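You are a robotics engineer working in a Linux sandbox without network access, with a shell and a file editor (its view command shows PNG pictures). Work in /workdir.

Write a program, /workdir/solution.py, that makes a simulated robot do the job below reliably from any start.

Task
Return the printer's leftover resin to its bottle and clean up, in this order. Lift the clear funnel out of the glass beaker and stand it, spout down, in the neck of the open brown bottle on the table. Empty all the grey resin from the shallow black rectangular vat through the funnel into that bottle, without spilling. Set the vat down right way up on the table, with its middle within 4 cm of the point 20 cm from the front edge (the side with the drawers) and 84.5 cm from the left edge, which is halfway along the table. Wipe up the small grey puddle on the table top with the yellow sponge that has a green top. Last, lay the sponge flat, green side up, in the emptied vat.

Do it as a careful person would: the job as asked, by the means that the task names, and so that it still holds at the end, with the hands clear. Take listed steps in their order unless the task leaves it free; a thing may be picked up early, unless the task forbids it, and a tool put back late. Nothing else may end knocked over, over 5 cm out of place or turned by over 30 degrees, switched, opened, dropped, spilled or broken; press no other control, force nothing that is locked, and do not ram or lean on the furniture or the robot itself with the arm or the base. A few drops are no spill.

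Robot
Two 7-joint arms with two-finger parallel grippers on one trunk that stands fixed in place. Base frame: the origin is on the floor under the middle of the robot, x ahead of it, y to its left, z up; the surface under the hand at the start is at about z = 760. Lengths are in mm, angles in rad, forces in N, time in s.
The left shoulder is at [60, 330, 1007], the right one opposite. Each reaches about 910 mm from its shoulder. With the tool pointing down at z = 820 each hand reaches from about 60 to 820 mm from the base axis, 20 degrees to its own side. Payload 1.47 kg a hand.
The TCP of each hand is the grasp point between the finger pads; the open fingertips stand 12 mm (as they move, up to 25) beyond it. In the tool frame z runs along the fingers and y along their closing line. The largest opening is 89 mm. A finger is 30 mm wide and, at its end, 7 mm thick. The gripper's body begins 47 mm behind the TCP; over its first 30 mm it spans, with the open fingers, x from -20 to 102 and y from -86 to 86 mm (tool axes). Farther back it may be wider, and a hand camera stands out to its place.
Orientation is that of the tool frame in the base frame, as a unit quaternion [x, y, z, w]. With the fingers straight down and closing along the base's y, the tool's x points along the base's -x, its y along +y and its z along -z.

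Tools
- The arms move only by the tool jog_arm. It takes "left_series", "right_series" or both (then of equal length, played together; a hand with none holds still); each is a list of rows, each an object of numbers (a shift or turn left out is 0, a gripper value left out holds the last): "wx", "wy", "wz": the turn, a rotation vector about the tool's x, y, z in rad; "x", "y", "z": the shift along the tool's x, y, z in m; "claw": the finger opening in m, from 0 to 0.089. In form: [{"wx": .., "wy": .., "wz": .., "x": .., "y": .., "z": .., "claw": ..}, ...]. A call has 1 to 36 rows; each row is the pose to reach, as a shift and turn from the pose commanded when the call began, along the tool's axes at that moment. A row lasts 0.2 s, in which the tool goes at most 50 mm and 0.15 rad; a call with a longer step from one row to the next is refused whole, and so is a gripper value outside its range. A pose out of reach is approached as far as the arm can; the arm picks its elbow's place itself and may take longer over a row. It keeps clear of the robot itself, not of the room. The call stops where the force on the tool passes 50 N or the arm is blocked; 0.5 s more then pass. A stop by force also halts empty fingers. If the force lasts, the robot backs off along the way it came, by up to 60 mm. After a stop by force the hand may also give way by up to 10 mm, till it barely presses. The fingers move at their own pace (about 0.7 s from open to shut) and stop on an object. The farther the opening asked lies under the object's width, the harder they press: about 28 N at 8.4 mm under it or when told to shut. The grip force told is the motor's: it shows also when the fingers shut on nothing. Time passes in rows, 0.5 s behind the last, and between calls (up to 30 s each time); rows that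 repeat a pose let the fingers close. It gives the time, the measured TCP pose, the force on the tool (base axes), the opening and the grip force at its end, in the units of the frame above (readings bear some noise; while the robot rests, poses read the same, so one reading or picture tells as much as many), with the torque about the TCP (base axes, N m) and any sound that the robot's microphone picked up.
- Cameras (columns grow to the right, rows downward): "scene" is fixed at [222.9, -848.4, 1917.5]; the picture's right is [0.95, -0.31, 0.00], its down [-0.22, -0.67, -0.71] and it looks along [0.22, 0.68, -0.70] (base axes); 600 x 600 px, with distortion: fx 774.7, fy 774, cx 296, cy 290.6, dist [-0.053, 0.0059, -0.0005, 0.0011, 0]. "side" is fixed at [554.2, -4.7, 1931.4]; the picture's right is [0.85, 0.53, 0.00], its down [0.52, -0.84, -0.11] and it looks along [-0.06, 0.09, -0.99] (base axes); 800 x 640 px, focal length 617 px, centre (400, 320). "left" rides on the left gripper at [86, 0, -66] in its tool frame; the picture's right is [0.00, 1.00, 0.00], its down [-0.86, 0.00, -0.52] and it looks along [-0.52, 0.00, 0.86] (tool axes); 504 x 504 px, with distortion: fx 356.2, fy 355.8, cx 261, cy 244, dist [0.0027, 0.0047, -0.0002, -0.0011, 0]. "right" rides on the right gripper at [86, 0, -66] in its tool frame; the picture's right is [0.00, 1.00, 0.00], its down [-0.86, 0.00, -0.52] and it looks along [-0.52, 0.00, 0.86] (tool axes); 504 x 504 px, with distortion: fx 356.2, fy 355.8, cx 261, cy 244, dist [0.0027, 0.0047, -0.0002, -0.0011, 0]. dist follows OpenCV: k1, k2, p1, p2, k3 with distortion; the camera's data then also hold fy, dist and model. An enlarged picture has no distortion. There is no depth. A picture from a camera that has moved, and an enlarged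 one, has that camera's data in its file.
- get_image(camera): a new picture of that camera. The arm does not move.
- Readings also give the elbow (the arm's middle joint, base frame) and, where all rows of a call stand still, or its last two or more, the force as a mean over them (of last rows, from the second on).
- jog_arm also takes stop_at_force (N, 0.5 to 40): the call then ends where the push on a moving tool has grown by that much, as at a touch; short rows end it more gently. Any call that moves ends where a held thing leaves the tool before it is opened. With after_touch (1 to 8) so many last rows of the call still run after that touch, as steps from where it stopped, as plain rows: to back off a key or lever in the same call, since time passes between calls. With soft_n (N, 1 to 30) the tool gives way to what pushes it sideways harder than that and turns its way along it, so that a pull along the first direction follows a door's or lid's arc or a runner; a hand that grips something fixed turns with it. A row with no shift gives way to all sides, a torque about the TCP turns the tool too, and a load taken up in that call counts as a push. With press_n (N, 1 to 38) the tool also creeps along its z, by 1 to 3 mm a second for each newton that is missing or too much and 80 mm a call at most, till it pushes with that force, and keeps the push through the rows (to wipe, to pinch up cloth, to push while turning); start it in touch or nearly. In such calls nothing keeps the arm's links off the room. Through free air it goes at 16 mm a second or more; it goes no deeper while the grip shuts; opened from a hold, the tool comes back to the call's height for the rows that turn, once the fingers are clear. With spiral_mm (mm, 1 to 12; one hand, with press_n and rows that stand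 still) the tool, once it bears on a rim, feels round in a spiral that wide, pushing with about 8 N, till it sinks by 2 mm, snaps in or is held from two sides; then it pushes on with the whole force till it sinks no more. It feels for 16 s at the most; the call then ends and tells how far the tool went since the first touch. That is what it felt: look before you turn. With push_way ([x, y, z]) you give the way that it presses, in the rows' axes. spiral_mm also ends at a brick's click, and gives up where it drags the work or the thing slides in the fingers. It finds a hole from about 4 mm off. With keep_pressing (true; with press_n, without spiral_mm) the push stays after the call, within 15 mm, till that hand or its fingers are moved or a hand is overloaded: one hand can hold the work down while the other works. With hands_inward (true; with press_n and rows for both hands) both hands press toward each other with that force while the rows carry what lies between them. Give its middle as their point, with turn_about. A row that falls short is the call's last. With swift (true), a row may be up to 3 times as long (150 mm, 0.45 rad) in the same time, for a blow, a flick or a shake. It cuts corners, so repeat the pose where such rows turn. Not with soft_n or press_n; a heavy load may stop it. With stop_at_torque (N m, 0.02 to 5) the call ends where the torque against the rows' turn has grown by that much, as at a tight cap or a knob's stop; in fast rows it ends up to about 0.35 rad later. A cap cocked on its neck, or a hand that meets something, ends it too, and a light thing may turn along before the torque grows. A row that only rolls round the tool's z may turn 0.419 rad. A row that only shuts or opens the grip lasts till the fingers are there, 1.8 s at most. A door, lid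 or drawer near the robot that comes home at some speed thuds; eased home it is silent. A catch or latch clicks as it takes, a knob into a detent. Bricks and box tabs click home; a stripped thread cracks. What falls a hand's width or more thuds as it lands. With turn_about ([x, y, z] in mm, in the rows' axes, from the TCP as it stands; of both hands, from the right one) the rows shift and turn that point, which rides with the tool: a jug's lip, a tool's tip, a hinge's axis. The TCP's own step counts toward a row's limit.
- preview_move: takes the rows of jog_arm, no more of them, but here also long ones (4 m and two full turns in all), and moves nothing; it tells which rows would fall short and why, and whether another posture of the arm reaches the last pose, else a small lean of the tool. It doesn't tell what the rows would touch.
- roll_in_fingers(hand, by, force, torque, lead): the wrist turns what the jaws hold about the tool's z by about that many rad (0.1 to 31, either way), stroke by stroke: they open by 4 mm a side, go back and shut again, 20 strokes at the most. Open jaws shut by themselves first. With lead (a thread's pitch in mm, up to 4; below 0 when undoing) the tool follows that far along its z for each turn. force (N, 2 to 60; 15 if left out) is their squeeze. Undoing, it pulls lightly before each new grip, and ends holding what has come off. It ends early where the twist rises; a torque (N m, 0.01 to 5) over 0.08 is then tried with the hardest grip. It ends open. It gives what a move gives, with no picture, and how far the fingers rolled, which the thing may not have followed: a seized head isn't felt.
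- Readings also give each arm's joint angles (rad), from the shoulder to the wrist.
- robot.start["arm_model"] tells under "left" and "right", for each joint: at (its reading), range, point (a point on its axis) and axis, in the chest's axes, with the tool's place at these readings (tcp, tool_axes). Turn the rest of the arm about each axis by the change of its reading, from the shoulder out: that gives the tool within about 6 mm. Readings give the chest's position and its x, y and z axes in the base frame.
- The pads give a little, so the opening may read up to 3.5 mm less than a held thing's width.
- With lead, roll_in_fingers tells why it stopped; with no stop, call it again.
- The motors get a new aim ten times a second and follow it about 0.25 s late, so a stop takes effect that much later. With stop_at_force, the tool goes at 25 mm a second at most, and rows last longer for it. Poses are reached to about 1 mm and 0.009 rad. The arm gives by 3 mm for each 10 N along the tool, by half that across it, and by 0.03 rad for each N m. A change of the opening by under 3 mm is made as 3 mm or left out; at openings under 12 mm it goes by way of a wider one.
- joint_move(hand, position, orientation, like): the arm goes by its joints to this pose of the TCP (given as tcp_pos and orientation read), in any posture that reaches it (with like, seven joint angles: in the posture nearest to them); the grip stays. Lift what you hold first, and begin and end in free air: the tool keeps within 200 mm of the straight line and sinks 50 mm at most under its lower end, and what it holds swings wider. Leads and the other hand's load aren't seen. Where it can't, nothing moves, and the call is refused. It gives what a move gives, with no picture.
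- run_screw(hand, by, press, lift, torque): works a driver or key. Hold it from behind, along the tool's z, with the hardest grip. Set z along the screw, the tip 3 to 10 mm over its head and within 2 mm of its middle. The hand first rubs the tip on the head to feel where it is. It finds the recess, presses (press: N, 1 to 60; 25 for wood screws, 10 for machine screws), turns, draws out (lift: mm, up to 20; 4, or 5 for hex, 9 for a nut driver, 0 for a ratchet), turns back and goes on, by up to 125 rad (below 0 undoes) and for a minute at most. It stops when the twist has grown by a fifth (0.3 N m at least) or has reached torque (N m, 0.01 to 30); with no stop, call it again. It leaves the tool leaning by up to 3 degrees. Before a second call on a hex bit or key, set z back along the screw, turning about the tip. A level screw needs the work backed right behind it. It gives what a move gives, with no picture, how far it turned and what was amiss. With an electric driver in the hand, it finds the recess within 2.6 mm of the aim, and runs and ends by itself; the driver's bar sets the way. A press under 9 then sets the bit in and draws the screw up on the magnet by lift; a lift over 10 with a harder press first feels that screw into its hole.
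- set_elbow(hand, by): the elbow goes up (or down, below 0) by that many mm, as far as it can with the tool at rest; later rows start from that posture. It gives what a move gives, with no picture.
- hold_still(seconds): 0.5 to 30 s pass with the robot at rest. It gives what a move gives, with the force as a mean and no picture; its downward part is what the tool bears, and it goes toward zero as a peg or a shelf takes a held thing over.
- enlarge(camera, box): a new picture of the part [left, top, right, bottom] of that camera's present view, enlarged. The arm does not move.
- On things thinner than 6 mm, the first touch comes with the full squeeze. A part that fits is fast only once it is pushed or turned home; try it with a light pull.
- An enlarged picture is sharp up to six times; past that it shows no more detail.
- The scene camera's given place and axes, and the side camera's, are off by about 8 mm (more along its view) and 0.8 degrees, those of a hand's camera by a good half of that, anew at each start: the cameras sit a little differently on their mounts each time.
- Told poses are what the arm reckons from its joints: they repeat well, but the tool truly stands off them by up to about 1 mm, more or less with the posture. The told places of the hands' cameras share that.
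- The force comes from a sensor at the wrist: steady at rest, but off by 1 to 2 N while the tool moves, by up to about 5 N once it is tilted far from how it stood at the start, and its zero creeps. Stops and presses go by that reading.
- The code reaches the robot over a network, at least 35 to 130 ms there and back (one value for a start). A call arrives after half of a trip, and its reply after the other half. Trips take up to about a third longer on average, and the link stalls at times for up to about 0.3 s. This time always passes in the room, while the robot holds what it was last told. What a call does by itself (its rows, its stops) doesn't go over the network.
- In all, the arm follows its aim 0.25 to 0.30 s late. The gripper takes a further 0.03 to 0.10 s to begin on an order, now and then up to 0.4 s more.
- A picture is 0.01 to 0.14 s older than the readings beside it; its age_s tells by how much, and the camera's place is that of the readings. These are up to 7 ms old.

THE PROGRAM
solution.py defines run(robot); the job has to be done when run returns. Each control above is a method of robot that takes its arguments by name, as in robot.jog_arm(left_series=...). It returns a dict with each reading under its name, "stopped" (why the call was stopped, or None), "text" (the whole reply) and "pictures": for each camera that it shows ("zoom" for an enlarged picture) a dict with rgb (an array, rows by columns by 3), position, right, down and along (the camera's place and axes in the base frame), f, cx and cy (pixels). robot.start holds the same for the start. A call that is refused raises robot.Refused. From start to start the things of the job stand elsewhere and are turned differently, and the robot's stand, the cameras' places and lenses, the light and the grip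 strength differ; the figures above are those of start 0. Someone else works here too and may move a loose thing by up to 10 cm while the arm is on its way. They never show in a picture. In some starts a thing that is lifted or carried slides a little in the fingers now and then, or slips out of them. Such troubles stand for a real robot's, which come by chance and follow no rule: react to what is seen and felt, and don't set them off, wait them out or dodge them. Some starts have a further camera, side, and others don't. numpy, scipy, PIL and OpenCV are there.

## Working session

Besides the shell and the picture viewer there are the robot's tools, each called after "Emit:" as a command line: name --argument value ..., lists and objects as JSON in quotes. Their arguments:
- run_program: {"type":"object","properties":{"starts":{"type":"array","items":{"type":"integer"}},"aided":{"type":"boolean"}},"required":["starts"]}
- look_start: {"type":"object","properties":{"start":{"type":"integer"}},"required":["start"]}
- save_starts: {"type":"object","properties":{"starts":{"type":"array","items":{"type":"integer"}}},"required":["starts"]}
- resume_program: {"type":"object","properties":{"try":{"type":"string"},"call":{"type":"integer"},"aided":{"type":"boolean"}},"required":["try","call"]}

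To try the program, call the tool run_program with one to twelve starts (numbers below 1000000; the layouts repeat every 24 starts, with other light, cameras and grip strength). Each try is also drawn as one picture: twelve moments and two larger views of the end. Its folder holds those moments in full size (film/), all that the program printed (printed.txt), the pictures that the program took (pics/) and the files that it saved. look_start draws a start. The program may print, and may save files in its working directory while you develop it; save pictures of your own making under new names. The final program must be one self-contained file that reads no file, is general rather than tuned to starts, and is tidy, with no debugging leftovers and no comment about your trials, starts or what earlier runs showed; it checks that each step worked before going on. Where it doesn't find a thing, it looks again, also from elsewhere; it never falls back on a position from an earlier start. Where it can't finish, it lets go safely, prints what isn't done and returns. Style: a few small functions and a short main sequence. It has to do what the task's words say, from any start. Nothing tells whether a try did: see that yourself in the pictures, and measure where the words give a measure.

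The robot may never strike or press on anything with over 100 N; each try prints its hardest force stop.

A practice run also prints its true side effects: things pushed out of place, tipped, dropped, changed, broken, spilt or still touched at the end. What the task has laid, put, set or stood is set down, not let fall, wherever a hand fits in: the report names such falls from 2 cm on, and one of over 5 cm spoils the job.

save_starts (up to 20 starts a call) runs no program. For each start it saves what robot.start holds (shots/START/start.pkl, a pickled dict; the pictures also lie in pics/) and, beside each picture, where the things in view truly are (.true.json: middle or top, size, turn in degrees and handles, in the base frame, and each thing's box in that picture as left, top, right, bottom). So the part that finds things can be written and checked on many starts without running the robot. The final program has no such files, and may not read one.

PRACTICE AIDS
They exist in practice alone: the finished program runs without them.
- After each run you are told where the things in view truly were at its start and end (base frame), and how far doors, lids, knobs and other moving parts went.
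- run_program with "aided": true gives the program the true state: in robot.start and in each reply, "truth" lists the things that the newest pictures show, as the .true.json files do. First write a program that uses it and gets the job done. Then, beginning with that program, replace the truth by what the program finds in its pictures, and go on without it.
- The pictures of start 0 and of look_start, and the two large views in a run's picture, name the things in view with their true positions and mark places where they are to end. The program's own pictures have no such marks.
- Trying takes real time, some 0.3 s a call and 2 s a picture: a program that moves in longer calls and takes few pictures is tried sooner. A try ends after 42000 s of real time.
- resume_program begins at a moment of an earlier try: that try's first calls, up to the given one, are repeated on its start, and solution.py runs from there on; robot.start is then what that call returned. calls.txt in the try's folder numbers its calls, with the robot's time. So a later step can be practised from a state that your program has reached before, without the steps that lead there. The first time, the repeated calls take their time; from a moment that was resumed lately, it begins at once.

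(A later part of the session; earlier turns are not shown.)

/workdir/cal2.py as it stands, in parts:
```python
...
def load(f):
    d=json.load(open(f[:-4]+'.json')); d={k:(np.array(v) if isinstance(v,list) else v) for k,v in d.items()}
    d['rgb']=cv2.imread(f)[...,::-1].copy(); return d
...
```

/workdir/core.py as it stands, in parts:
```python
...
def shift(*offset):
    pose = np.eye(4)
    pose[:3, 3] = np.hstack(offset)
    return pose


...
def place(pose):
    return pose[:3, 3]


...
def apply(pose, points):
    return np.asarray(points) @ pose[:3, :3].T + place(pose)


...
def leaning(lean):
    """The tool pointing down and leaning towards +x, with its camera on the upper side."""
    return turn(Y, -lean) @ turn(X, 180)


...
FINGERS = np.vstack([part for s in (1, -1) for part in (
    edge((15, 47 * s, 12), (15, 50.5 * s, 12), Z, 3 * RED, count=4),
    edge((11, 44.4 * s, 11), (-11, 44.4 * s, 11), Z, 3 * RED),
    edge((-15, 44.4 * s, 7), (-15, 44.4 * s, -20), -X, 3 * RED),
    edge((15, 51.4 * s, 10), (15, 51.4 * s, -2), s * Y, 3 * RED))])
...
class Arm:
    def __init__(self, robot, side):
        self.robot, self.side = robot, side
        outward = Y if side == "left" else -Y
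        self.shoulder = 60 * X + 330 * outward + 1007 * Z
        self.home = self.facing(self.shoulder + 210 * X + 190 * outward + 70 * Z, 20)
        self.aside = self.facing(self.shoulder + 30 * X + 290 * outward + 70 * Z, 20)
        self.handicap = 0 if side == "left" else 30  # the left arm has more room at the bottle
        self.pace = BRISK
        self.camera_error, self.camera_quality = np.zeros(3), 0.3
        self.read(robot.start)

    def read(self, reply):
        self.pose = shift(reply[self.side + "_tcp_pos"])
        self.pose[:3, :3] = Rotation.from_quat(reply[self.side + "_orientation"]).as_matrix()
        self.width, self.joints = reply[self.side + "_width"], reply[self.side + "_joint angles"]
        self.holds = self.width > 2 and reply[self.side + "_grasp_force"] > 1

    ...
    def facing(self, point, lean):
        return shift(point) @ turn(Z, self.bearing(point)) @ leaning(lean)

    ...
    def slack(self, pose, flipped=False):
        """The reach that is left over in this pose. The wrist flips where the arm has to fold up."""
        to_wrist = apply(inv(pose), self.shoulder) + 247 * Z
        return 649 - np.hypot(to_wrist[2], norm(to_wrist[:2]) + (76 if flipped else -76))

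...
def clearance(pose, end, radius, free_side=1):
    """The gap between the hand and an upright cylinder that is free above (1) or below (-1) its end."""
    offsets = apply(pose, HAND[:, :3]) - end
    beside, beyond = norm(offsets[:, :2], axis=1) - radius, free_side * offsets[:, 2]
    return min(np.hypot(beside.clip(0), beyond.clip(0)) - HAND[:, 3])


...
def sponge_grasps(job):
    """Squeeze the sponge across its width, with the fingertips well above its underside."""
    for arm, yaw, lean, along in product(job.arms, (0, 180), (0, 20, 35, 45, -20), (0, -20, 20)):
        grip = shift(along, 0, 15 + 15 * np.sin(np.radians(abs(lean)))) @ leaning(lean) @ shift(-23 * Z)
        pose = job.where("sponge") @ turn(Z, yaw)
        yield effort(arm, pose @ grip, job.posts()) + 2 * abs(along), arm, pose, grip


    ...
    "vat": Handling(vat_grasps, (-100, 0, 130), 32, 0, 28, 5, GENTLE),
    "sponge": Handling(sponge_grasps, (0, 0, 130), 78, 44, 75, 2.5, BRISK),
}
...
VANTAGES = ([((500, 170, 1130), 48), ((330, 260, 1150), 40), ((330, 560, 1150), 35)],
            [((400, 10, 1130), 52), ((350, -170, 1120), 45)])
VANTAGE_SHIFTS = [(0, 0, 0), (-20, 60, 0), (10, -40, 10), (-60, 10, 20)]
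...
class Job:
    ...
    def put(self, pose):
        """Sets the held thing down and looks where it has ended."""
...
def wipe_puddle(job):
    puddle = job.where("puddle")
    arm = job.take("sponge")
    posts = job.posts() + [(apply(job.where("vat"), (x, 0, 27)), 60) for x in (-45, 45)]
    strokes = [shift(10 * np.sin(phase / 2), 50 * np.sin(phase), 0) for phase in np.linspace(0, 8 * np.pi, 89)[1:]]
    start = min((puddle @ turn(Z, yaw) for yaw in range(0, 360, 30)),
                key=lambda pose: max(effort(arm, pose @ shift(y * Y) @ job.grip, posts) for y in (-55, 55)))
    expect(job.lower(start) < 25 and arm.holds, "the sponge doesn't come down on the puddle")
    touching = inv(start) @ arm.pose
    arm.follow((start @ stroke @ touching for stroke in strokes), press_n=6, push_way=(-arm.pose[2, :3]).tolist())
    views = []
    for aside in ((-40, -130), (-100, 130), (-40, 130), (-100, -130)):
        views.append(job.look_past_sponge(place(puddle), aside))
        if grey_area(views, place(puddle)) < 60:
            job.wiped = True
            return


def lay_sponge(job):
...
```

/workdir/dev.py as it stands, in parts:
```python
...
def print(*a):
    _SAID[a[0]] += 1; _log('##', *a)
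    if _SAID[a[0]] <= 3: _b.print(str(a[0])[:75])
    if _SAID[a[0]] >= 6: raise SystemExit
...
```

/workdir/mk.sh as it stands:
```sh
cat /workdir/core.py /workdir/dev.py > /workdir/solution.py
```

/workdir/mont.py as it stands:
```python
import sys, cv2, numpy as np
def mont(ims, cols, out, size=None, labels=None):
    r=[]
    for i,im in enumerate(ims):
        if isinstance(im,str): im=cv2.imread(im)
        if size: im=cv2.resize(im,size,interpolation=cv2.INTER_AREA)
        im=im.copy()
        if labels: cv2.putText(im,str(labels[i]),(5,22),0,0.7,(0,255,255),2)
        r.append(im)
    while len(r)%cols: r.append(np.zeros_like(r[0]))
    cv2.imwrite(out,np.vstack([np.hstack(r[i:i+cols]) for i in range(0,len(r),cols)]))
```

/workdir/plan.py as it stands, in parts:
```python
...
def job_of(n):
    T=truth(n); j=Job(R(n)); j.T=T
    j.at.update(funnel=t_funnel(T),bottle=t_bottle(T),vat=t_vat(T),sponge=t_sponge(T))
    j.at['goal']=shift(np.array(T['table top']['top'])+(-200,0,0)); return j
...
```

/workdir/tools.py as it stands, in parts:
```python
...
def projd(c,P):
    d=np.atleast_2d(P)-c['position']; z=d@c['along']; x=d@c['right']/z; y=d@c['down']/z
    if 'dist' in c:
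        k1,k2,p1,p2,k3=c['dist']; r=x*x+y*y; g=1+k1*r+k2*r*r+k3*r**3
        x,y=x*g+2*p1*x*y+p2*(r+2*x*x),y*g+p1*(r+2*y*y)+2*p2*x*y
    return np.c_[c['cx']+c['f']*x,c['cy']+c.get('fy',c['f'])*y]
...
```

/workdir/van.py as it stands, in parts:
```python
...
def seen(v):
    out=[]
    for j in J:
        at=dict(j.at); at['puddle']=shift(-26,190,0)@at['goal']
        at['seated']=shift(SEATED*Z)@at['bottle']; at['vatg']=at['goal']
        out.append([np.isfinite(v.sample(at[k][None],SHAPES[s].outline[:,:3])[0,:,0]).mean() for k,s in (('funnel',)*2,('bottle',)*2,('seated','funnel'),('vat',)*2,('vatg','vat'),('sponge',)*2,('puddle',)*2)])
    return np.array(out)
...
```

View /workdir/v/a.png

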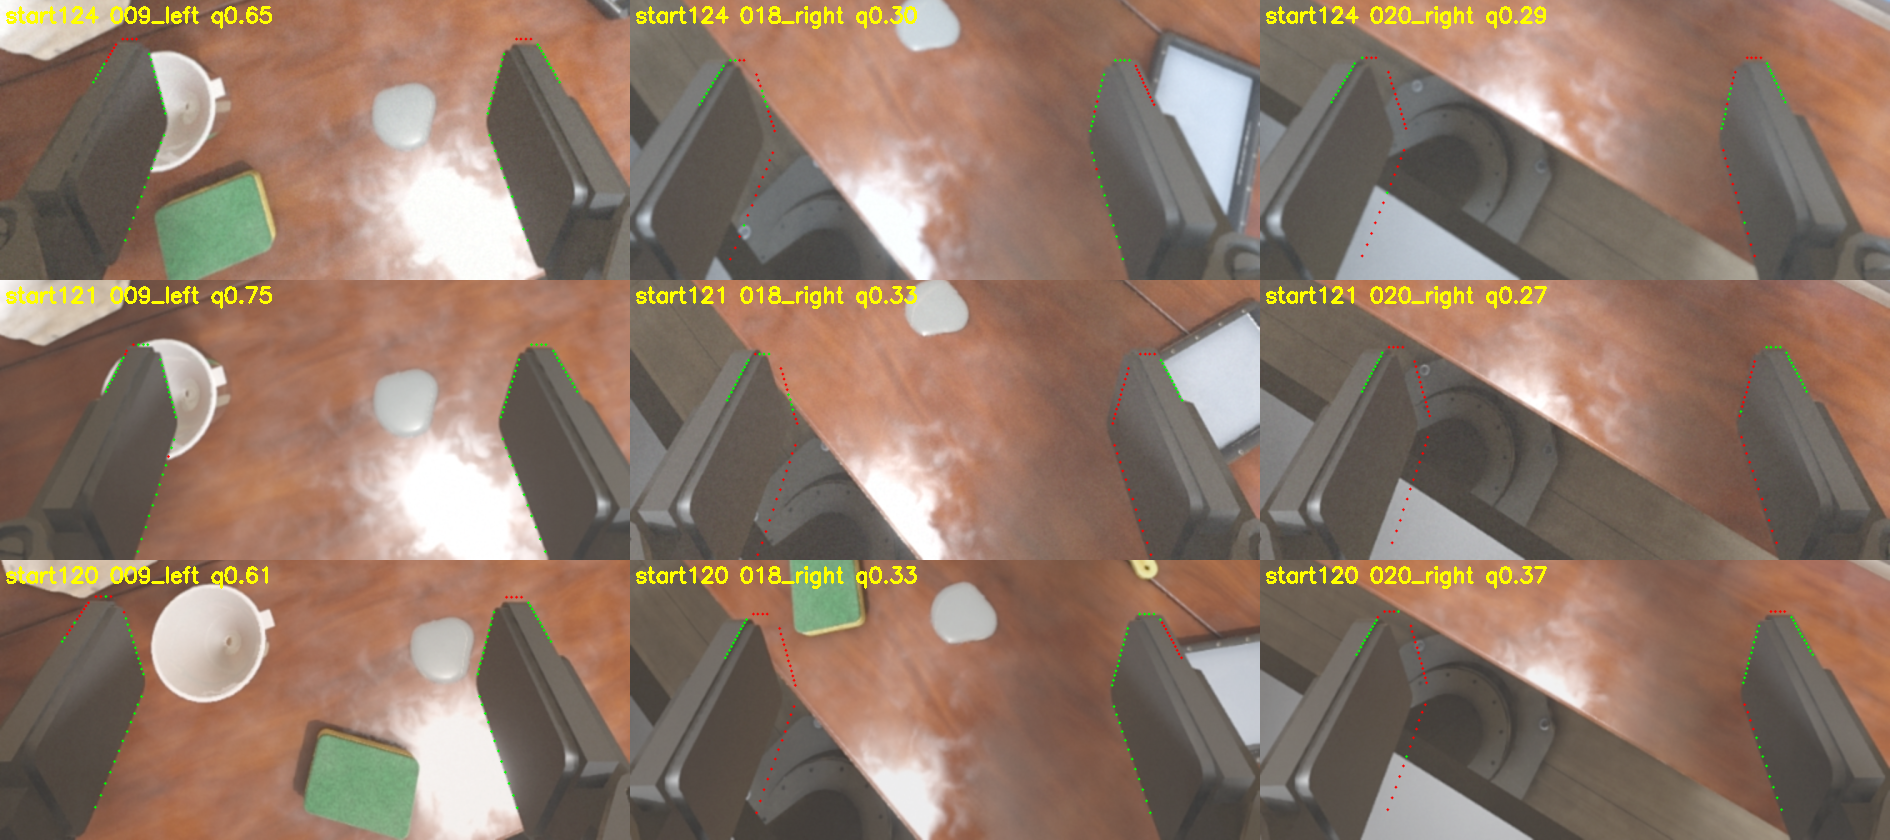

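```bash
cd /workdir && cat van.py | head -40; cat > van2.py <<'E'
import core
core.find_lamp=lambda p:[]
from core import *
from plan import job_of
from tools import truth
np.set_printoptions(precision=2,suppress=True,linewidth=200)
J=[job_of(n) for n in range(24)]
C=np.array([[0,1,0],[-0.857,0,-0.515],[-0.515,0,0.857]])
def stats(k,pt,lean):
    fr=[];seen=[];gap=[]
    for j in J:
        arm=j.arms[k]; P=arm.facing(np.array(pt,float),lean); eye=apply(P,(86,0,-66))
        d=apply(P,FINGERS[:,:3])-eye; g=eye+d*((760-eye[2])/d[:,2])[:,None]
        goal=place(j.at['goal']); v=apply(inv(j.at['vat']),g)
        ok=(g[:,0]>goal[0]-200)&~((abs(v[:,0])<90)&(abs(v[:,1])<62))&(norm((g-place(j.at['bottle']))[:,:2],axis=1)>50)
        fr.append(ok.mean())
        def px(p):
            c=C@(apply(inv(P),p)-(86,0,-66)); return c[:2]/c[2]
        def vis(p):
            u,w=px(p); return abs(u)<.62 and -.62<w<.6 and not(w>.15 and abs(u)>.25)
        seen.append([vis(place(j.at[n])) for n in ('funnel','bottle','vat','sponge')]+[vis(goal+(-20,192,0)),vis(goal),vis(place(j.at['bottle'])+48*Z)])
        gap.append(clearance(P,goal+(280,-230,448),185,-1))
    print(k,pt,lean,'wood min%.2f mean%.2f'%(min(fr),np.mean(fr)),'seen F B V S P G Fs',np.sum(seen,0),'lamp%.0f'%min(gap),'slack%.0f'%arm.slack(P))
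for k in (0,1):
    for pt,lean in VANTAGES[k]: stats(k,pt,lean)
for x in (460,500):
  for y in (20,70,120):
    for lean in (46,52): stats(1,(x,y,1130),lean)
E
python van2.py
```

```text
from plan import *
import itertools
def fake(pose):
    R=pose[:3,:3]
    p=dict(rgb=np.full((504,504,3),100,np.uint8),f=356,cx=255,cy=248,position=apply(pose,(86,0,-66)),right=R@Y,down=R@np.array([-.856,0,-.518]),along=R@np.array([-.518,0,.856]))
    v=View(p); v.hide_fingers(pose,89); return v
J=[job_of(n) for n in range(24)]
L,Rr=J[0].arms
def seen(v):
    out=[]
    for j in J:
        at=dict(j.at); at['puddle']=shift(-26,190,0)@at['goal']
        at['seated']=shift(SEATED*Z)@at['bottle']; at['vatg']=at['goal']
        out.append([np.isfinite(v.sample(at[k][None],SHAPES[s].outline[:,:3])[0,:,0]).mean() for k,s in (('funnel',)*2,('bottle',)*2,('seated','funnel'),('vat',)*2,('vatg','vat'),('sponge',)*2,('puddle',)*2)])
    return np.array(out)
np.set_printoptions(precision=2,suppress=True,linewidth=200)
if __name__=='__main__':
  for arm,pt,lean in [(L,(520,40,1100),55),(L,(440,180,1130),45),(L,(330,560,1150),35),(Rr,(450,-60,1080),45),(Rr,(370,-190,1100),42),
     (L,(500,170,1130),48),(L,(480,150,1150),50),(L,(350,250,1140),45),(L,(330,260,1150),40),(L,(300,280,1150),35),(L,(260,290,1150),35),(Rr,(420,-20,1130),55),(Rr,(400,10,1130),52),(Rr,(400,0,1150),50),(Rr,(350,-170,1120),45),(Rr,(330,-170,1130),42)]:
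    P=arm.facing(np.array(pt,float),lean); s=seen(fake(P)); print(arm.side[0],pt,lean,'slack %.0f'%arm.slack(P),(s>.85).sum(0))
0 (500, 170, 1130) 48 wood min1.00 mean1.00 seen F B V S P G Fs [ 7 24  9 12  9  5 22] lamp313 slack320
0 (330, 260, 1150) 40 wood min0.35 mean0.54 seen F B V S P G Fs [24  6  1 24 24  9  2] lamp470 slack359
0 (330, 560, 1150) 35 wood min0.49 mean0.50 seen F B V S P G Fs [0 0 0 0 0 0 0] lamp650 slack312
1 (400, 10, 1130) 52 wood min0.40 mean0.65 seen F B V S P G Fs [24 22  0 18 24  4 21] lamp190 slack327
1 (350, -170, 1120) 45 wood min0.50 mean0.68 seen F B V S P G Fs [ 1  0 24 14 24 24  0] lamp142 slack393
1 (460, 20, 1130) 46 wood min0.42 mean0.72 seen F B V S P G Fs [24 22  0 18 24 10 19] lamp155 slack264
1 (460, 20, 1130) 52 wood min0.61 mean0.82 seen F B V S P G Fs [24 22  0 14 24  5 22] lamp158 slack288
1 (460, 70, 1130) 46 wood min0.61 mean0.81 seen F B V S P G Fs [24 22  0 15 24  0 20] lamp176 slack237
1 (460, 70, 1130) 52 wood min0.79 mean0.91 seen F B V S P G Fs [24 22  0 14 24  0 21] lamp177 slack260
1 (460, 120, 1130) 46 wood min0.71 mean0.86 seen F B V S P G Fs [24 18  0 17 24  0 18] lamp202 slack207
1 (460, 120, 1130) 52 wood min0.85 mean0.95 seen F B V S P G Fs [24 21  0 16 19  0 18] lamp200 slack229
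1 (500, 20, 1130) 46 wood min0.51 mean0.80 seen F B V S P G Fs [24 22  0 13 17  9 21] lamp133 slack240
1 (500, 20, 1130) 52 wood min0.69 mean0.88 seen F B V S P G Fs [24 23  0 12 17  5 22] lamp135 slack263
1 (500, 70, 1130) 46 wood min0.78 mean0.88 seen F B V S P G Fs [24 22  0 14 24  5 22] lamp157 slack213
1 (500, 70, 1130) 52 wood min0.85 mean0.95 seen F B V S P G Fs [20 22  0 13 20  0 22] lamp157 slack235
1 (500, 120, 1130) 46 wood min0.84 mean0.94 seen F B V S P G Fs [21 21  0 14 20  0 21] lamp182 slack184
1 (500, 120, 1130) 52 wood min0.88 mean0.98 seen F B V S P G Fs [21 21  0 10 14  0 21] lamp182 slack205
```

```bash
cd /workdir && python - <<'E'
s=open('core.py').read()
def rep(a,b,n=1):
    global s
    assert s.count(a)==n,(a,s.count(a))
    s=s.replace(a,b)
rep('[((400, 10, 1130), 52), ((350, -170, 1120), 45)])','[((400, 10, 1130), 52), ((510, 90, 1110), 54), ((350, -170, 1120), 45)])')
rep('np.zeros(3), 0.3\n','np.zeros(3), 0.42\n')
rep('(0, 0, 130), 78, 44, 75,','(0, 0, 130), 78, 34, 75,')
rep('@ leaning(lean) @ shift(-23 * Z)','@ leaning(lean) @ shift(-25 * Z)')
rep('''    touching = inv(start) @ arm.pose
''','''    touching = inv(start) @ arm.pose
    job.shapes.pop("puddle", None)
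''')
rep('''            job.wiped = True
            return
''','''            job.wiped = True
            return
    job.put(start)  # the next wipe begins with a fresh grip
''')
open('core.py','w').write(s)
E
python - <<'E'
import glob,cv2
from mont import mont
F=sorted(glob.glob('runs/021_start124/pics/*.png'))[1:]
F=F[0::2]+F[1::2]
mont([cv2.imread(f) for f in F],5,'v/a.png',(340,340),[f.split('/')[-1][:-4] for f in F])
E
sed -n 72,104p runs/020_start130/calls.txt | tr '\n' ';'; grep -h -B8 -A3 "fell short" runs/01[89]_*/log.txt | cut -c1-200 | head -40
```

```text
72 243.7 s jog_arm;73 251.5 s jog_arm;74 256.5 s jog_arm;75 259.8 s jog_arm;76 263.1 s jog_arm;77 264.6 s jog_arm;78 266.2 s jog_arm;79 267.6 s jog_arm;80 268.5 s jog_arm;81 271.1 s jog_arm;82 274.1 s joint_move;83 276.7 s jog_arm;84 281.0 s jog_arm;85 281.0 s get_image;86 283.8 s jog_arm;87 284.0 s get_image;88 287.6 s jog_arm;89 287.6 s get_image;90 290.2 s jog_arm;91 295.2 s jog_arm;92 295.3 s get_image;93 298.1 s jog_arm;94 298.1 s get_image;95 327.3 s jog_arm;96 331.9 s jog_arm;97 332.0 s get_image;98 338.5 s jog_arm;99 338.6 s get_image;100 342.9 s jog_arm;101 343.0 s get_image;102 344.9 s jog_arm;103 350.0 s jog_arm;104 353.2 s jog_arm;  l 457.9 [ 455 -175 1050] w7.9 g28.5 F[ 0.5 -0.5 -3.6] q[-1.3 -1.6  0.9  1.6  1.7  1.7 -0.1] 
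  l 463.0 [ 449 -182  868] w7.9 g28.0 F[ 0.2 -0.1 -3.4] q[-1.1 -1.6  1.5  1.8  1.7  1.2 -0.2] 
  l 466.3 [ 450 -184  816] w7.9 g27.8 F[ 0.4 -0.1 -3.7] q[-1.1 -1.7  1.5  1.8  1.7  1.1 -0.2] 
  l 469.9 [ 450 -184  802] w7.9 g27.8 F[ 0.5 -0.6 -1.9] q[-1.1 -1.7  1.6  1.8  1.8  1.1 -0.2] ['stopped in row 15 (left hand): the force on the tool changed by as much as was asked; the commanded pose
  l 471.4 [ 450 -184  802] w27.5 g0.0 F[ 0.3 -0.2 -0.2] q[-1.1 -1.7  1.6  1.8  1.8  1.1 -0.2] 
  l 473.0 [ 444 -182  812] w27.5 g0.0 F[ 0.3 -0.2 -0.5] q[-1.  -1.6  1.6  1.8  1.7  1.  -0.2] 
  l 474.5 [ 444 -182  812] w41.6 g0.1 F[ 0.3 -0.1 -0.4] q[-1.  -1.6  1.6  1.8  1.7  1.  -0.2] 
  l 475.3 [ 443 -181  814] w41.6 g0.1 F[ 0.5 -0.4 -0.4] q[-1.  -1.6  1.6  1.8  1.7  1.  -0.2] ["left hand out of reach, approached as far as the arm can: row 1 (row 1: the arm would meet the robot's b
## Looking again: the left arm fell short
  l 478.0 [ 425 -101 1053] w41.6 g0.0 F[ 0.3  0.4 -0.1] q[-1.  -1.4  1.1  1.9  1.3  1.4 -0.1] ["left hand out of reach, approached as far as the arm can: row 10 (row 10: the arm would meet the robot's
  l 481.1 [  90  620 1077] w41.6 g0.0 F[ 0.1 -0.5 -0.6] q[-0.6 -1.1 -0.5  2.5 -0.6  1.4  0.6] 
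  l 483.8 [ 270  520 1078] w41.6 g0.1 F[ 0.2 -0.7 -0.6] q[-0.2 -1.1 -0.3  2.6 -0.4  1.3  0.4] 
```

View /workdir/v/a.png

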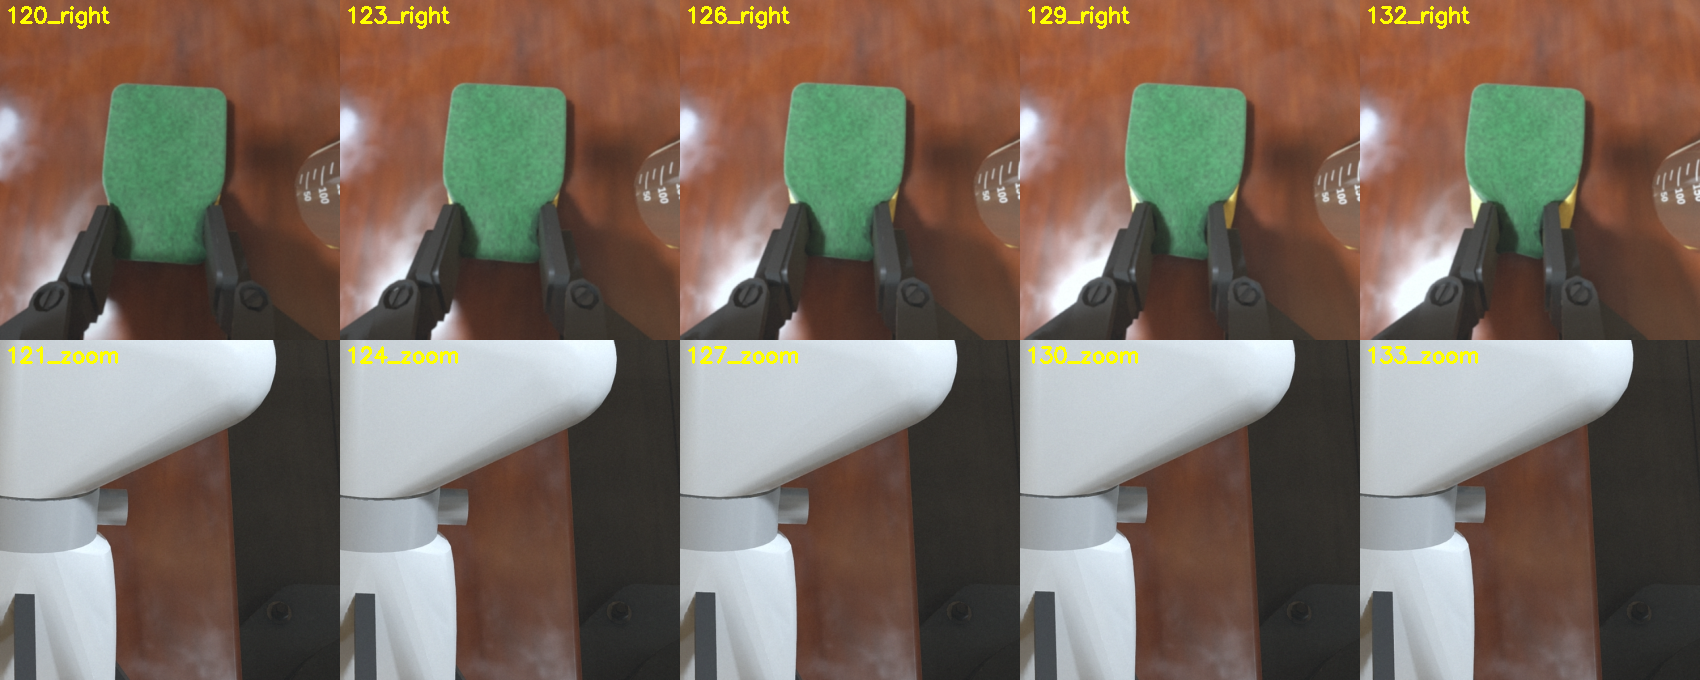

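View /workdir/runs/020_start130/film.png

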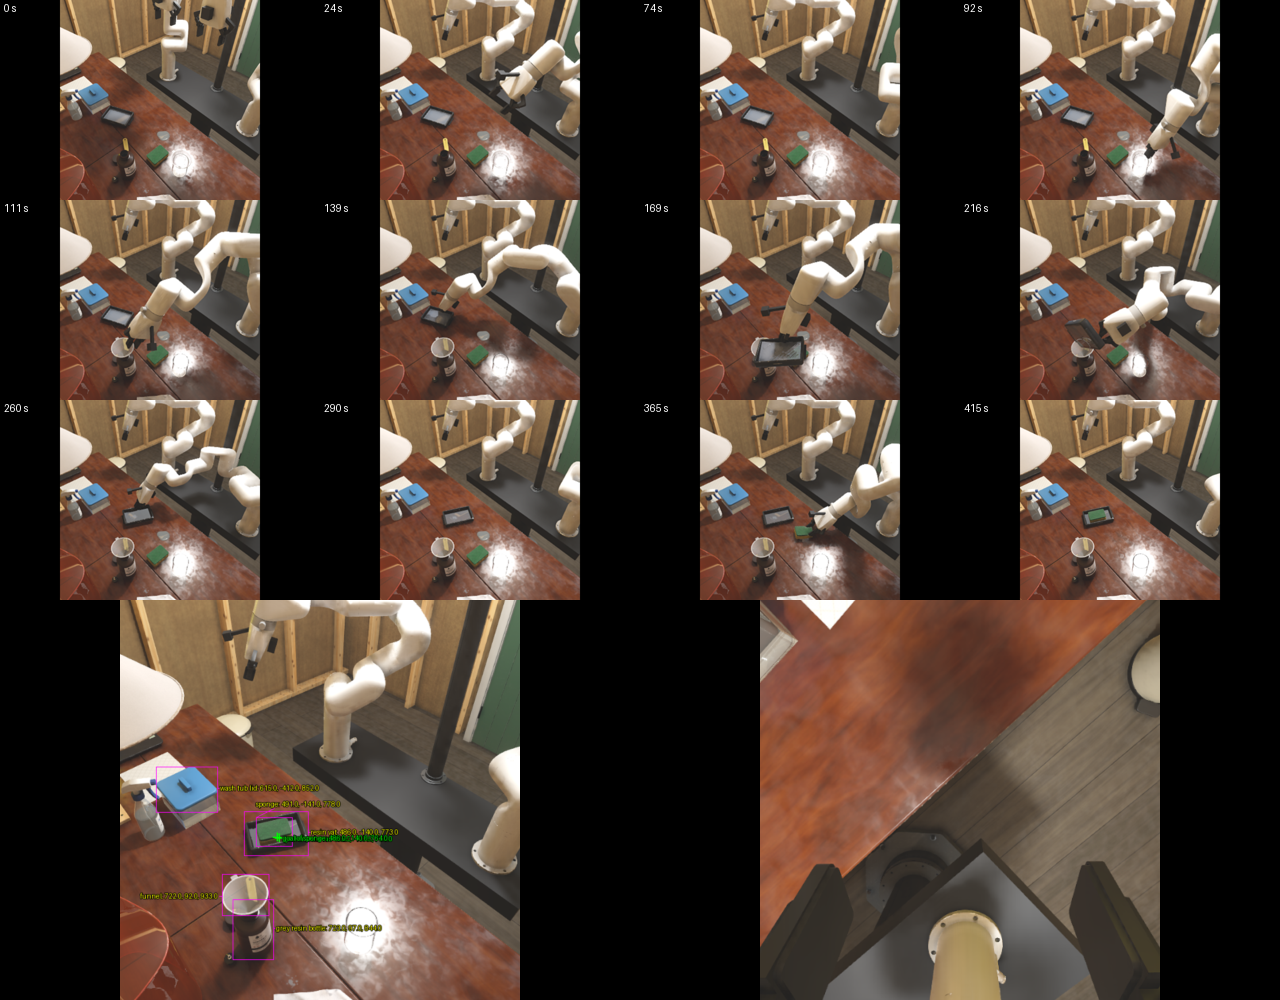

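```bash
cd /workdir && sh mk.sh && python -c "import solution" && rm -f log.txt
```

```text
(no output)
```

Emit:
run_program --starts '[124,89,95,54]' --aided true

```text
start 124: the program ran to its end; ended at 375 s after 113 calls; force stops 0; side effects: none; picture: runs/022_start124/film.png
truly, at the start (base frame, mm): funnel middle [540.0, 295.0, 831.0], turned -90.0 degrees; resin bottle top [693.0, 205.0, 764.0], turned 31.0 degrees; resin vat middle [568.0, -165.0, 773.0], turned -159.0 degrees; grey resin bottle middle [693.0, 205.0, 844.0], turned 31.0 degrees; table top top [682.0, -87.0, 760.0], turned -90.0 degrees; sponge middle [431.0, 306.0, 776.0]; vat top [568.0, -165.0, 764.0], turned -159.0 degrees
truly, at the end (base frame, mm): funnel middle [693.0, 200.0, 934.0], turned -98.0 degrees; resin vat middle [479.0, -95.0, 773.0], turned 157.0 degrees; grey resin bottle middle [693.0, 205.0, 844.0], turned 31.0 degrees; table top top [682.0, -87.0, 760.0], turned -90.0 degrees; sponge middle [487.0, -100.0, 778.0]; vat top [479.0, -95.0, 764.0], turned 157.0 degrees; wash tub lid middle [615.0, -362.0, 852.0], turned -90.0 degrees; lab beaker middle [540.0, 302.0, 807.0], turned -91.0 degrees
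truly, parts that move: spray trigger turns from 0 (shut) to 26 (open) degrees: -0 at the start, -0 to -0 on the way, -0 at the end; easel back leg turns from 0 (shut) to 34 (open) degrees: -0 at the start, -0 to -0 on the way, -0 at the end; printer power switch slides from 0 (shut) to 9 (open) mm: -0 at the start, -0 to -0 on the way, -0 at the end; printer print button slides from 0 (shut) to 2 (open) mm: -0 at the start, -0 to -0 on the way, -0 at the end; printer clean button slides from 0 (shut) to 2 (open) mm: -0 at the start, -0 to -0 on the way, -0 at the end; right vat clamp turns from 0 (shut) to 90 (open) degrees: 0 at the start, 0 to 0 on the way, 0 at the end
Done.

start 89: the program ran to its end; ended at 593 s after 179 calls; force stops 0; side effects: none; picture: runs/022_start89/film.png
truly, at the start (base frame, mm): funnel middle [490.0, 245.0, 831.0], turned -90.0 degrees; resin vat middle [513.0, -183.0, 773.0], turned 175.0 degrees; grey resin bottle middle [669.0, 134.0, 844.0], turned -180.0 degrees; table top top [632.0, -137.0, 760.0], turned -90.0 degrees; sponge middle [556.0, 140.0, 776.0]; vat top [513.0, -183.0, 764.0], turned 175.0 degrees; lab beaker middle [490.0, 252.0, 807.0], turned -90.0 degrees
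truly, at the end (base frame, mm): funnel middle [668.0, 129.0, 933.0], turned -96.0 degrees; resin vat middle [442.0, -142.0, 773.0], turned 154.0 degrees; grey resin bottle middle [669.0, 134.0, 844.0], turned -180.0 degrees; table top top [632.0, -137.0, 760.0], turned -90.0 degrees; sponge middle [436.0, -142.0, 778.0]; vat top [442.0, -142.0, 764.0], turned 154.0 degrees; wash tub lid middle [565.0, -412.0, 852.0], turned -90.0 degrees; alcohol wash tub middle [565.0, -412.0, 802.0], turned -90.0 degrees; lab beaker middle [488.0, 252.0, 807.0], turned -90.0 degrees
truly, parts that move: spray trigger turns from 0 (shut) to 26 (open) degrees: -0 at the start, -0 to -0 on the way, -0 at the end; lamp swing arm turns from 0 (shut) to 80 (open) degrees: 80 at the start, 80 to 80 on the way, 80 at the end; easel back leg turns from 0 (shut) to 34 (open) degrees: -0 at the start, -0 to -0 on the way, -0 at the end; right vat clamp turns from 0 (shut) to 90 (open) degrees: 0 at the start, 0 to 0 on the way, 0 at the end; printer power switch slides from 0 (shut) to 9 (open) mm: -0 at the start, -0 to -0 on the way, -0 at the end; printer print button slides from 0 (shut) to 2 (open) mm: -0 at the start, -0 to -0 on the way, -0 at the end; printer clean button slides from 0 (shut) to 2 (open) mm: -0 at the start, -0 to -0 on the way, -0 at the end; printer home button slides from 0 (shut) to 2 (open) mm: -0 at the start, -0 to -0 on the way, -0 at the end
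Looking again: the vat has slid in the fingers
Looking again: stopped in row 12 (left hand): the held thing left the tool;
Done.

start 95: the program ran to its end; ended at 360 s after 111 calls; force stops 0; side effects: none; picture: runs/022_start95/film.png
truly, at the start (base frame, mm): funnel middle [490.0, 295.0, 831.0], turned -90.0 degrees; resin bottle top [689.0, 209.0, 764.0], turned -98.0 degrees; resin vat middle [545.0, -132.0, 773.0], turned -162.0 degrees; grey resin bottle middle [689.0, 209.0, 844.0], turned -98.0 degrees; table top top [632.0, -87.0, 760.0], turned -90.0 degrees; sponge middle [570.0, 198.0, 776.0]; vat top [545.0, -132.0, 764.0], turned -162.0 degrees
truly, at the end (base frame, mm): funnel middle [688.0, 204.0, 933.0], turned -98.0 degrees; resin vat middle [437.0, -96.0, 773.0], turned 156.0 degrees; grey resin bottle middle [689.0, 209.0, 844.0], turned -98.0 degrees; table top top [632.0, -87.0, 760.0], turned -90.0 degrees; sponge middle [434.0, -95.0, 778.0]; vat top [437.0, -96.0, 764.0], turned 156.0 degrees; wash tub lid middle [565.0, -362.0, 852.0], turned -90.0 degrees; lab beaker middle [489.0, 302.0, 807.0], turned -91.0 degrees; alcohol wash tub middle [565.0, -362.0, 802.0], turned -90.0 degrees; clean paper towel middle [585.0, -578.0, 760.0], its own corners [[486.0, -476.0, 760.0], [494.0, -686.0, 760.0], [683.0, -680.0, 760.0], [676.0, -470.0, 760.0]], 100% lying open
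truly, parts that move: spray trigger turns from 0 (shut) to 26 (open) degrees: -0 at the start, -0 to -0 on the way, -0 at the end; lamp swing arm turns from 0 (shut) to 80 (open) degrees: 80 at the start, 80 to 80 on the way, 80 at the end; left table drawer slides from 0 (shut) to 330 (open) mm: 0 at the start, 0 to 0 on the way, 0 at the end; easel back leg turns from 0 (shut) to 34 (open) degrees: -0 at the start, -0 to -0 on the way, -0 at the end; right vat clamp turns from 0 (shut) to 90 (open) degrees: 0 at the start, 0 to 0 on the way, 0 at the end; printer power switch slides from 0 (shut) to 9 (open) mm: -0 at the start, -0 to -0 on the way, -0 at the end; printer print button slides from 0 (shut) to 2 (open) mm: -0 at the start, -0 to -0 on the way, -0 at the end; printer clean button slides from 0 (shut) to 2 (open) mm: -0 at the start, -0 to -0 on the way, -0 at the end
Done.

start 54: the program ran to its end; ended at 362 s after 110 calls; force stops 0; side effects: none; picture: runs/022_start54/film.png
truly, at the start (base frame, mm): funnel middle [490.0, 295.0, 831.0], turned -90.0 degrees; resin bottle top [644.0, 199.0, 764.0], turned -5.0 degrees; resin vat middle [532.0, -140.0, 773.0], turned 20.0 degrees; grey resin bottle middle [644.0, 199.0, 844.0], turned -5.0 degrees; table top top [632.0, -87.0, 760.0], turned -90.0 degrees; sponge middle [330.0, 272.0, 776.0]; vat top [532.0, -140.0, 764.0], turned 20.0 degrees
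truly, at the end (base frame, mm): funnel middle [643.0, 195.0, 933.0], turned -102.0 degrees; resin bottle top [644.0, 199.0, 764.0], turned -5.0 degrees; resin vat middle [437.0, -95.0, 773.0], turned -24.0 degrees; grey resin bottle middle [644.0, 199.0, 844.0], turned -5.0 degrees; table top top [632.0, -87.0, 760.0], turned -90.0 degrees; sponge middle [433.0, -94.0, 778.0]; vat top [437.0, -95.0, 764.0], turned -24.0 degrees; wash tub lid middle [565.0, -362.0, 852.0], turned -90.0 degrees; lab beaker middle [490.0, 300.0, 807.0], turned -94.0 degrees; alcohol wash tub middle [565.0, -362.0, 802.0], turned -90.0 degrees; clean paper towel middle [585.0, -578.0, 760.0], its own corners [[486.0, -476.0, 760.0], [494.0, -686.0, 760.0], [683.0, -680.0, 760.0], [676.0, -470.0, 760.0]], 100% lying open
truly, parts that move: spray trigger turns from 0 (shut) to 26 (open) degrees: -0 at the start, -0 to -0 on the way, -0 at the end; lamp swing arm turns from 0 (shut) to 80 (open) degrees: 80 at the start, 80 to 80 on the way, 80 at the end; easel back leg turns from 0 (shut) to 34 (open) degrees: -0 at the start, -0 to -0 on the way, -0 at the end; right vat clamp turns from 0 (shut) to 90 (open) degrees: 0 at the start, 0 to 0 on the way, 0 at the end; printer carriage slides from -88 (shut) to 55 (open) mm: -0 at the start, -0 to -0 on the way, -0 at the end; printer power switch slides from 0 (shut) to 9 (open) mm: -0 at the start, -0 to -0 on the way, -0 at the end; left vat clamp turns from 0 (shut) to 90 (open) degrees: 0 at the start, 0 to 0 on the way, 0 at the end; printer print button slides from 0 (shut) to 2 (open) mm: -0 at the start, -0 to -0 on the way, -0 at the end
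Done.
```

```bash
cd /workdir; for d in runs/022_*; do echo "== $d"; grep "cal \[" $d/log.txt | head -6 | sed 's/ *cal//' | tr '\n' ';'; echo; grep "leant\|grey \|fit locate sponge\|^##" $d/log.txt | cut -c1-130; done; grep -A9 "fit locate sponge" runs/022_start124/log.txt | sed -n '7,18p' | cut -c1-110
```

```text
== runs/022_start124
 [ 3.8  0.5 -5.1] q0.66; [ 8.3  2.2 -9.1] q0.38; [ 3.2  0.4 -5.4] q0.63; [ 8.9  6.3 -4. ] q0.29; [ 4.6  7.8 -1. ] q0.59; [ 8.6  6.1 -4.6] q0.30;
    fit locate sponge [432. 305. 762.] yaw90 tilt0 q0.91 d [ 1. -2.  2.] ERR [ 1. -1.  2.]
    fit locate sponge [432. 304. 761.] yaw90 tilt0 q0.90 d [-1. -0.  1.] ERR [ 1. -2.  1.]
    fit locate sponge [432. 305. 760.] yaw90 tilt0 q0.86 d [ 1.  0. -0.] ERR [ 1. -1. -0.]
    grey 0
    fit locate sponge [ 487. -100.  760.] yaw-25 tilt0 q0.65 d [ 9. -1.  0.] ERR [-0. -0. -2.]
## Done.
== runs/022_start54
 [-1.8  1.3  2.6] q0.75; [-1.8  1.4  1.3] q0.47; [-1.2  1.3  2.3] q0.64; [ 0.1  0.3 10.8] q0.43; [-6.7  0.3 12. ] q0.60; [-6.1 -0.2 12.4] q0.43;
    fit locate sponge [329. 272. 761.] yaw87 tilt0 q0.92 d [-0.  1.  1.] ERR [-1. -0.  1.]
    fit locate sponge [329. 271. 759.] yaw87 tilt0 q0.88 d [-0.  0. -1.] ERR [-1. -1. -1.]
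    fit locate sponge [330. 271. 758.] yaw87 tilt0 q0.86 d [-0. -1. -2.] ERR [ 0. -1. -2.]
    grey 36
    fit locate sponge [433. -93. 759.] yaw-24 tilt0 q0.45 d [-1. -0. -1.] ERR [ 0.  1. -3.]
## Done.
== runs/022_start89
 [ 2.2  0.4 -3.2] q0.74; [ 2.4  0.4 -2.7] q0.53; [ 2.2 -0.1 -3.6] q0.69; [-0.8  2.7 -3. ] q0.54; [-0.7  2.2 -2.3] q0.67; [-1.2  2.4 -2.5] q0.56;
## Looking again: the vat has slid in the fingers
## Looking again: stopped in row 12 (left hand): the held thing left the tool; the commanded pose is now the measured one
    fit locate sponge [556. 137. 764.] yaw-177 tilt0 q0.83 d [-2.  4.  4.] ERR [ 0. -3.  4.]
    fit locate sponge [555. 138. 761.] yaw-177 tilt0 q0.61 d [ 2. -1.  1.] ERR [-1. -2.  1.]
    fit locate sponge [553. 138. 759.] yaw-177 tilt0 q0.44 d [ 2. -1. -1.] ERR [-3. -2. -1.]
    grey 4444
    grey 0
    fit locate sponge [ 435. -143.  763.] yaw154 tilt0 q0.41 d [0. 2. 3.] ERR [-1. -1.  1.]
## Done.
== runs/022_start95
 [ 3.6  1.1 -1.4] q0.77; [ 4.   1.1 -1.8] q0.48; [ 3.9  1.5 -2.1] q0.72; [-4.8 -2.1  4.5] q0.55; [-4.7 -2.1  4.7] q0.67; [-5.  -1.8  4.8] q0.51;
    fit locate sponge [569. 200. 761.] yaw176 tilt0 q0.92 d [-0. -4.  1.] ERR [-1.  2.  1.]
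    fit locate sponge [568. 199. 759.] yaw176 tilt0 q0.85 d [ 1.  1. -1.] ERR [-2.  1. -1.]
    fit locate sponge [568. 198. 758.] yaw176 tilt0 q0.59 d [-0.  1. -2.] ERR [-2. -0. -2.]
    grey 1408
    grey 0
    fit locate sponge [432. -95. 761.] yaw-24 tilt0 q0.64 d [-1. -0.  1.] ERR [-2.  0. -1.]
## Done.
    fit locate sponge [432. 305. 760.] yaw90 tilt0 q0.86 d [ 1.  0. -0.] ERR [ 1. -1. -0.]
  r 307.8 [432 267 807] w36.0 g5.1 F[-0.1 -2.   3.3] q[ 0.4  0.9  0.7  1.7  0.6  0.1 -1.4] 
  r 312.7 [440  70 871] w35.6 g3.3 F[ 0.4 -0.1 -0.1] q[ 0.5  0.2  0.4  2.2  2.1  0.  -2.3] 
  r 315.8 [438  70 822] w35.6 g3.2 F[ 0.2 -0.2 -0.1] q[ 0.6  0.3  0.2  2.1  2.4  0.1 -2.6] 
  r 319.0 [439  71 810] w35.6 g3.6 F[ 0.2 -0.3  1.8] q[ 0.7  0.4  0.2  2.1  2.5  0.2 -2.7] ['stopped in row 13
  r 326.9 [443  58 798] w36.4 g5.1 F[-3.   1.8  5.7] q[ 0.7  0.4  0.1  2.2  2.4  0.3 -2.6] 
  r 334.8 [420  78 798] w36.4 g5.1 F[ 3.8 -1.7  5.9] q[ 0.9  0.4 -0.   2.2  2.6  0.2 -2.7] 
  r 339.9 [438  70 798] w36.4 g5.5 F[ 2.9 -2.4  5.2] q[ 0.8  0.4 -0.   2.2  2.4  0.2 -2.6] 
  r 344.6 [ 291  116 1125] w35.2 g2.8 F[ 0.2 -0.3 -0.1] q[ 0.3 -0.1  0.7  1.7  0.   1.3  0.3] 
look 32 look_past_sponge spo[ 294  119 1061] tNone
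--
    fit locate sponge [ 487. -100.  760.] yaw-25 tilt0 q0.65 d [ 9. -1.  0.] ERR [-0. -0. -2.]
```

```bash
cd /workdir && grep -v '^  [lr] ' runs/022_start89/log.txt | grep -v "fit survey\|survey $\|edges\|cal \[" | sed -n '14,75p' | cut -c1-140
```

```text
    fit locate funnel [667. 136. 976.] yaw-18 tilt1 q0.84 d [-2.  1. -0.] ERR [-2.  2. -1.]
look 12 approach 
    fit locate vat [ 513. -180.  760.] yaw-4 tilt0 q0.72 d [ 2. -1.  0.] ERR [0. 3. 0.]
look 13 approach 
    fit locate vat [ 513. -182.  760.] yaw-4 tilt0 q0.65 d [ 0. -2.  0.] ERR [0. 1. 0.]
look 14 approach 
    fit locate vat [ 513. -180.  760.] yaw-4 tilt0 q0.69 d [-1.  2.  0.] ERR [-0.  3.  0.]
look 15 check_vat_grip res[ 514 -183  885] t2
    fit vat_slide vat [ 513. -183.  873.] yaw-3 tilt1 q0.81 d [-0. -1. -8.] ERR [-1. -0.  1.]
## Looking again: the vat has slid in the fingers
look 16 survey res[ 432 -139  773] t0
look 22 approach 
    fit locate vat [ 432. -136.  760.] yaw-26 tilt0 q0.70 d [1. 3. 0.] ERR [-0.  3.  0.]
look 23 approach 
    fit locate vat [ 431. -138.  760.] yaw-25 tilt0 q0.80 d [-0. -2.  0.] ERR [-1.  1.  0.]
look 24 approach 
    fit locate vat [ 431. -139.  760.] yaw-26 tilt0 q0.80 d [ 0. -0.  0.] ERR [-1.  0.  0.]
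## Looking again: stopped in row 12 (left hand): the held thing left the tool; the commanded pose is now the measured one
look 25 survey res[ 400 -176  773] t0
look 31 approach 
    fit locate vat [ 399. -174.  760.] yaw-16 tilt0 q0.77 d [-2.  2.  0.] ERR [-1.  2.  0.]
look 32 approach 
    fit locate vat [ 398. -175.  760.] yaw-16 tilt0 q0.77 d [-0. -1.  0.] ERR [-2.  1.  0.]
look 33 approach 
    fit locate vat [ 398. -176.  760.] yaw-16 tilt0 q0.73 d [ 0. -0.  0.] ERR [-2.  0.  0.]
look 34 check_vat_grip res[ 400 -175  893] t1
    fit vat_slide vat [ 399. -175.  880.] yaw-15 tilt1 q0.84 d [1. 1. 0.] ERR [-1.  0.  0.]
look 35 check_vat_grip res[ 434 -137 1017] t1
    fit vat_slide vat [ 432. -137. 1004.] yaw-17 tilt1 q0.80 d [ 0.  1. -0.] ERR [-2.  0.  0.]
look 36 check_vat_grip res[ 638  269 1018] t1
    fit vat_slide vat [ 637.  270. 1005.] yaw-17 tilt1 q0.78 d [0. 1. 0.] ERR [-1.  1.  0.]
    fit locate funnel [668. 136. 976.] yaw0 tilt2 q0.90 d [ 0. -0. -1.] ERR [-1.  2. -1.]
look 37 empty_vat res[ 630  219 1030] t15
    fit vat_slide vat [ 629.  224. 1017.] yaw-32 tilt16 q0.80 d [-0.  1. -0.] ERR [-1.  5.  0.]
look 38 empty_vat res[ 665  217 1047] t30
    fit vat_slide vat [ 666.  224. 1036.] yaw-53 tilt31 q0.64 d [ 0.  1. -1.] ERR [1. 7. 2.]
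look 39 empty_vat res[ 690  199 1063] t44
    fit vat_slide vat [ 696.  207. 1054.] yaw-72 tilt46 q0.75 d [ 0.  1. -1.] ERR [6. 8. 4.]
look 40 empty_vat res[ 692  172 1073] t65
    fit vat_slide vat [ 702.  180. 1067.] yaw-81 tilt65 q0.75 d [ 4.  0. -5.] ERR [10.  8.  7.]
look 41 empty_vat res[ 662  155 1078] t88
    fit vat_slide vat [ 674.  160. 1078.] yaw-73 tilt89 q0.72 d [ 7.  0. -6.] ERR [12.  5. 13.]
look 42 drains 
look 43 drains 
look 44 drains 
look 45 drains 
look 46 drains 
look 47 put res[ 442 -142  773] t0
    fit locate vat [ 442. -141.  760.] yaw-26 tilt0 q0.74 d [10.  1.  0.] ERR [-0.  1.  0.]
look 48 approach 
    fit locate sponge [556. 137. 764.] yaw-177 tilt0 q0.83 d [-2.  4.  4.] ERR [ 0. -3.  4.]
look 49 approach 
    fit locate sponge [555. 138. 761.] yaw-177 tilt0 q0.61 d [ 2. -1.  1.] ERR [-1. -2.  1.]
look 50 approach 
    fit locate sponge [553. 138. 759.] yaw-177 tilt0 q0.44 d [ 2. -1. -1.] ERR [-3. -2. -1.]
look 51 look_past_sponge spo[ 259   83 1099] tNone
    grey 4444
look 52 look_past_sponge spo[ 412 -136 1090] tNone
    grey 0
look 53 look_past_sponge spo[ 367 -178 1099] tNone
    fit locate vat [ 436. -142.  760.] yaw-26 tilt0 q0.72 d [-5. -3.  0.] ERR [-6.  0.  0.]
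look 54 put spo[ 436 -142  778] tNone
```

```bash
cd /workdir && python - <<'E'
import glob,pickle,cv2,numpy as np
from tools import projd
from mont import mont
ims=[];lab=[]
for s,c in ((54,(411,105,760)),(124,(461,105,760)),(89,(411,55,760)),(95,(411,105,760))):
    for f in sorted(glob.glob(f'runs/022_start{s}/d*look_past*.pkl'))[:2]:
        p=pickle.load(open(f,'rb'))['pic']; im=p['rgb'][...,::-1].copy()
        for u,v in projd(p,np.array([(c[0]+65*np.cos(a),c[1]+65*np.sin(a),760) for a in np.linspace(0,6.28,40)])): cv2.circle(im,(int(u),int(v)),1,(255,255,0),-1)
        ims.append(im); lab.append(f'{s} '+f.split('/')[-1][:3])
mont(ims,4,'v/a.png',(450,450),lab)
E
```

```text
(no output)
```

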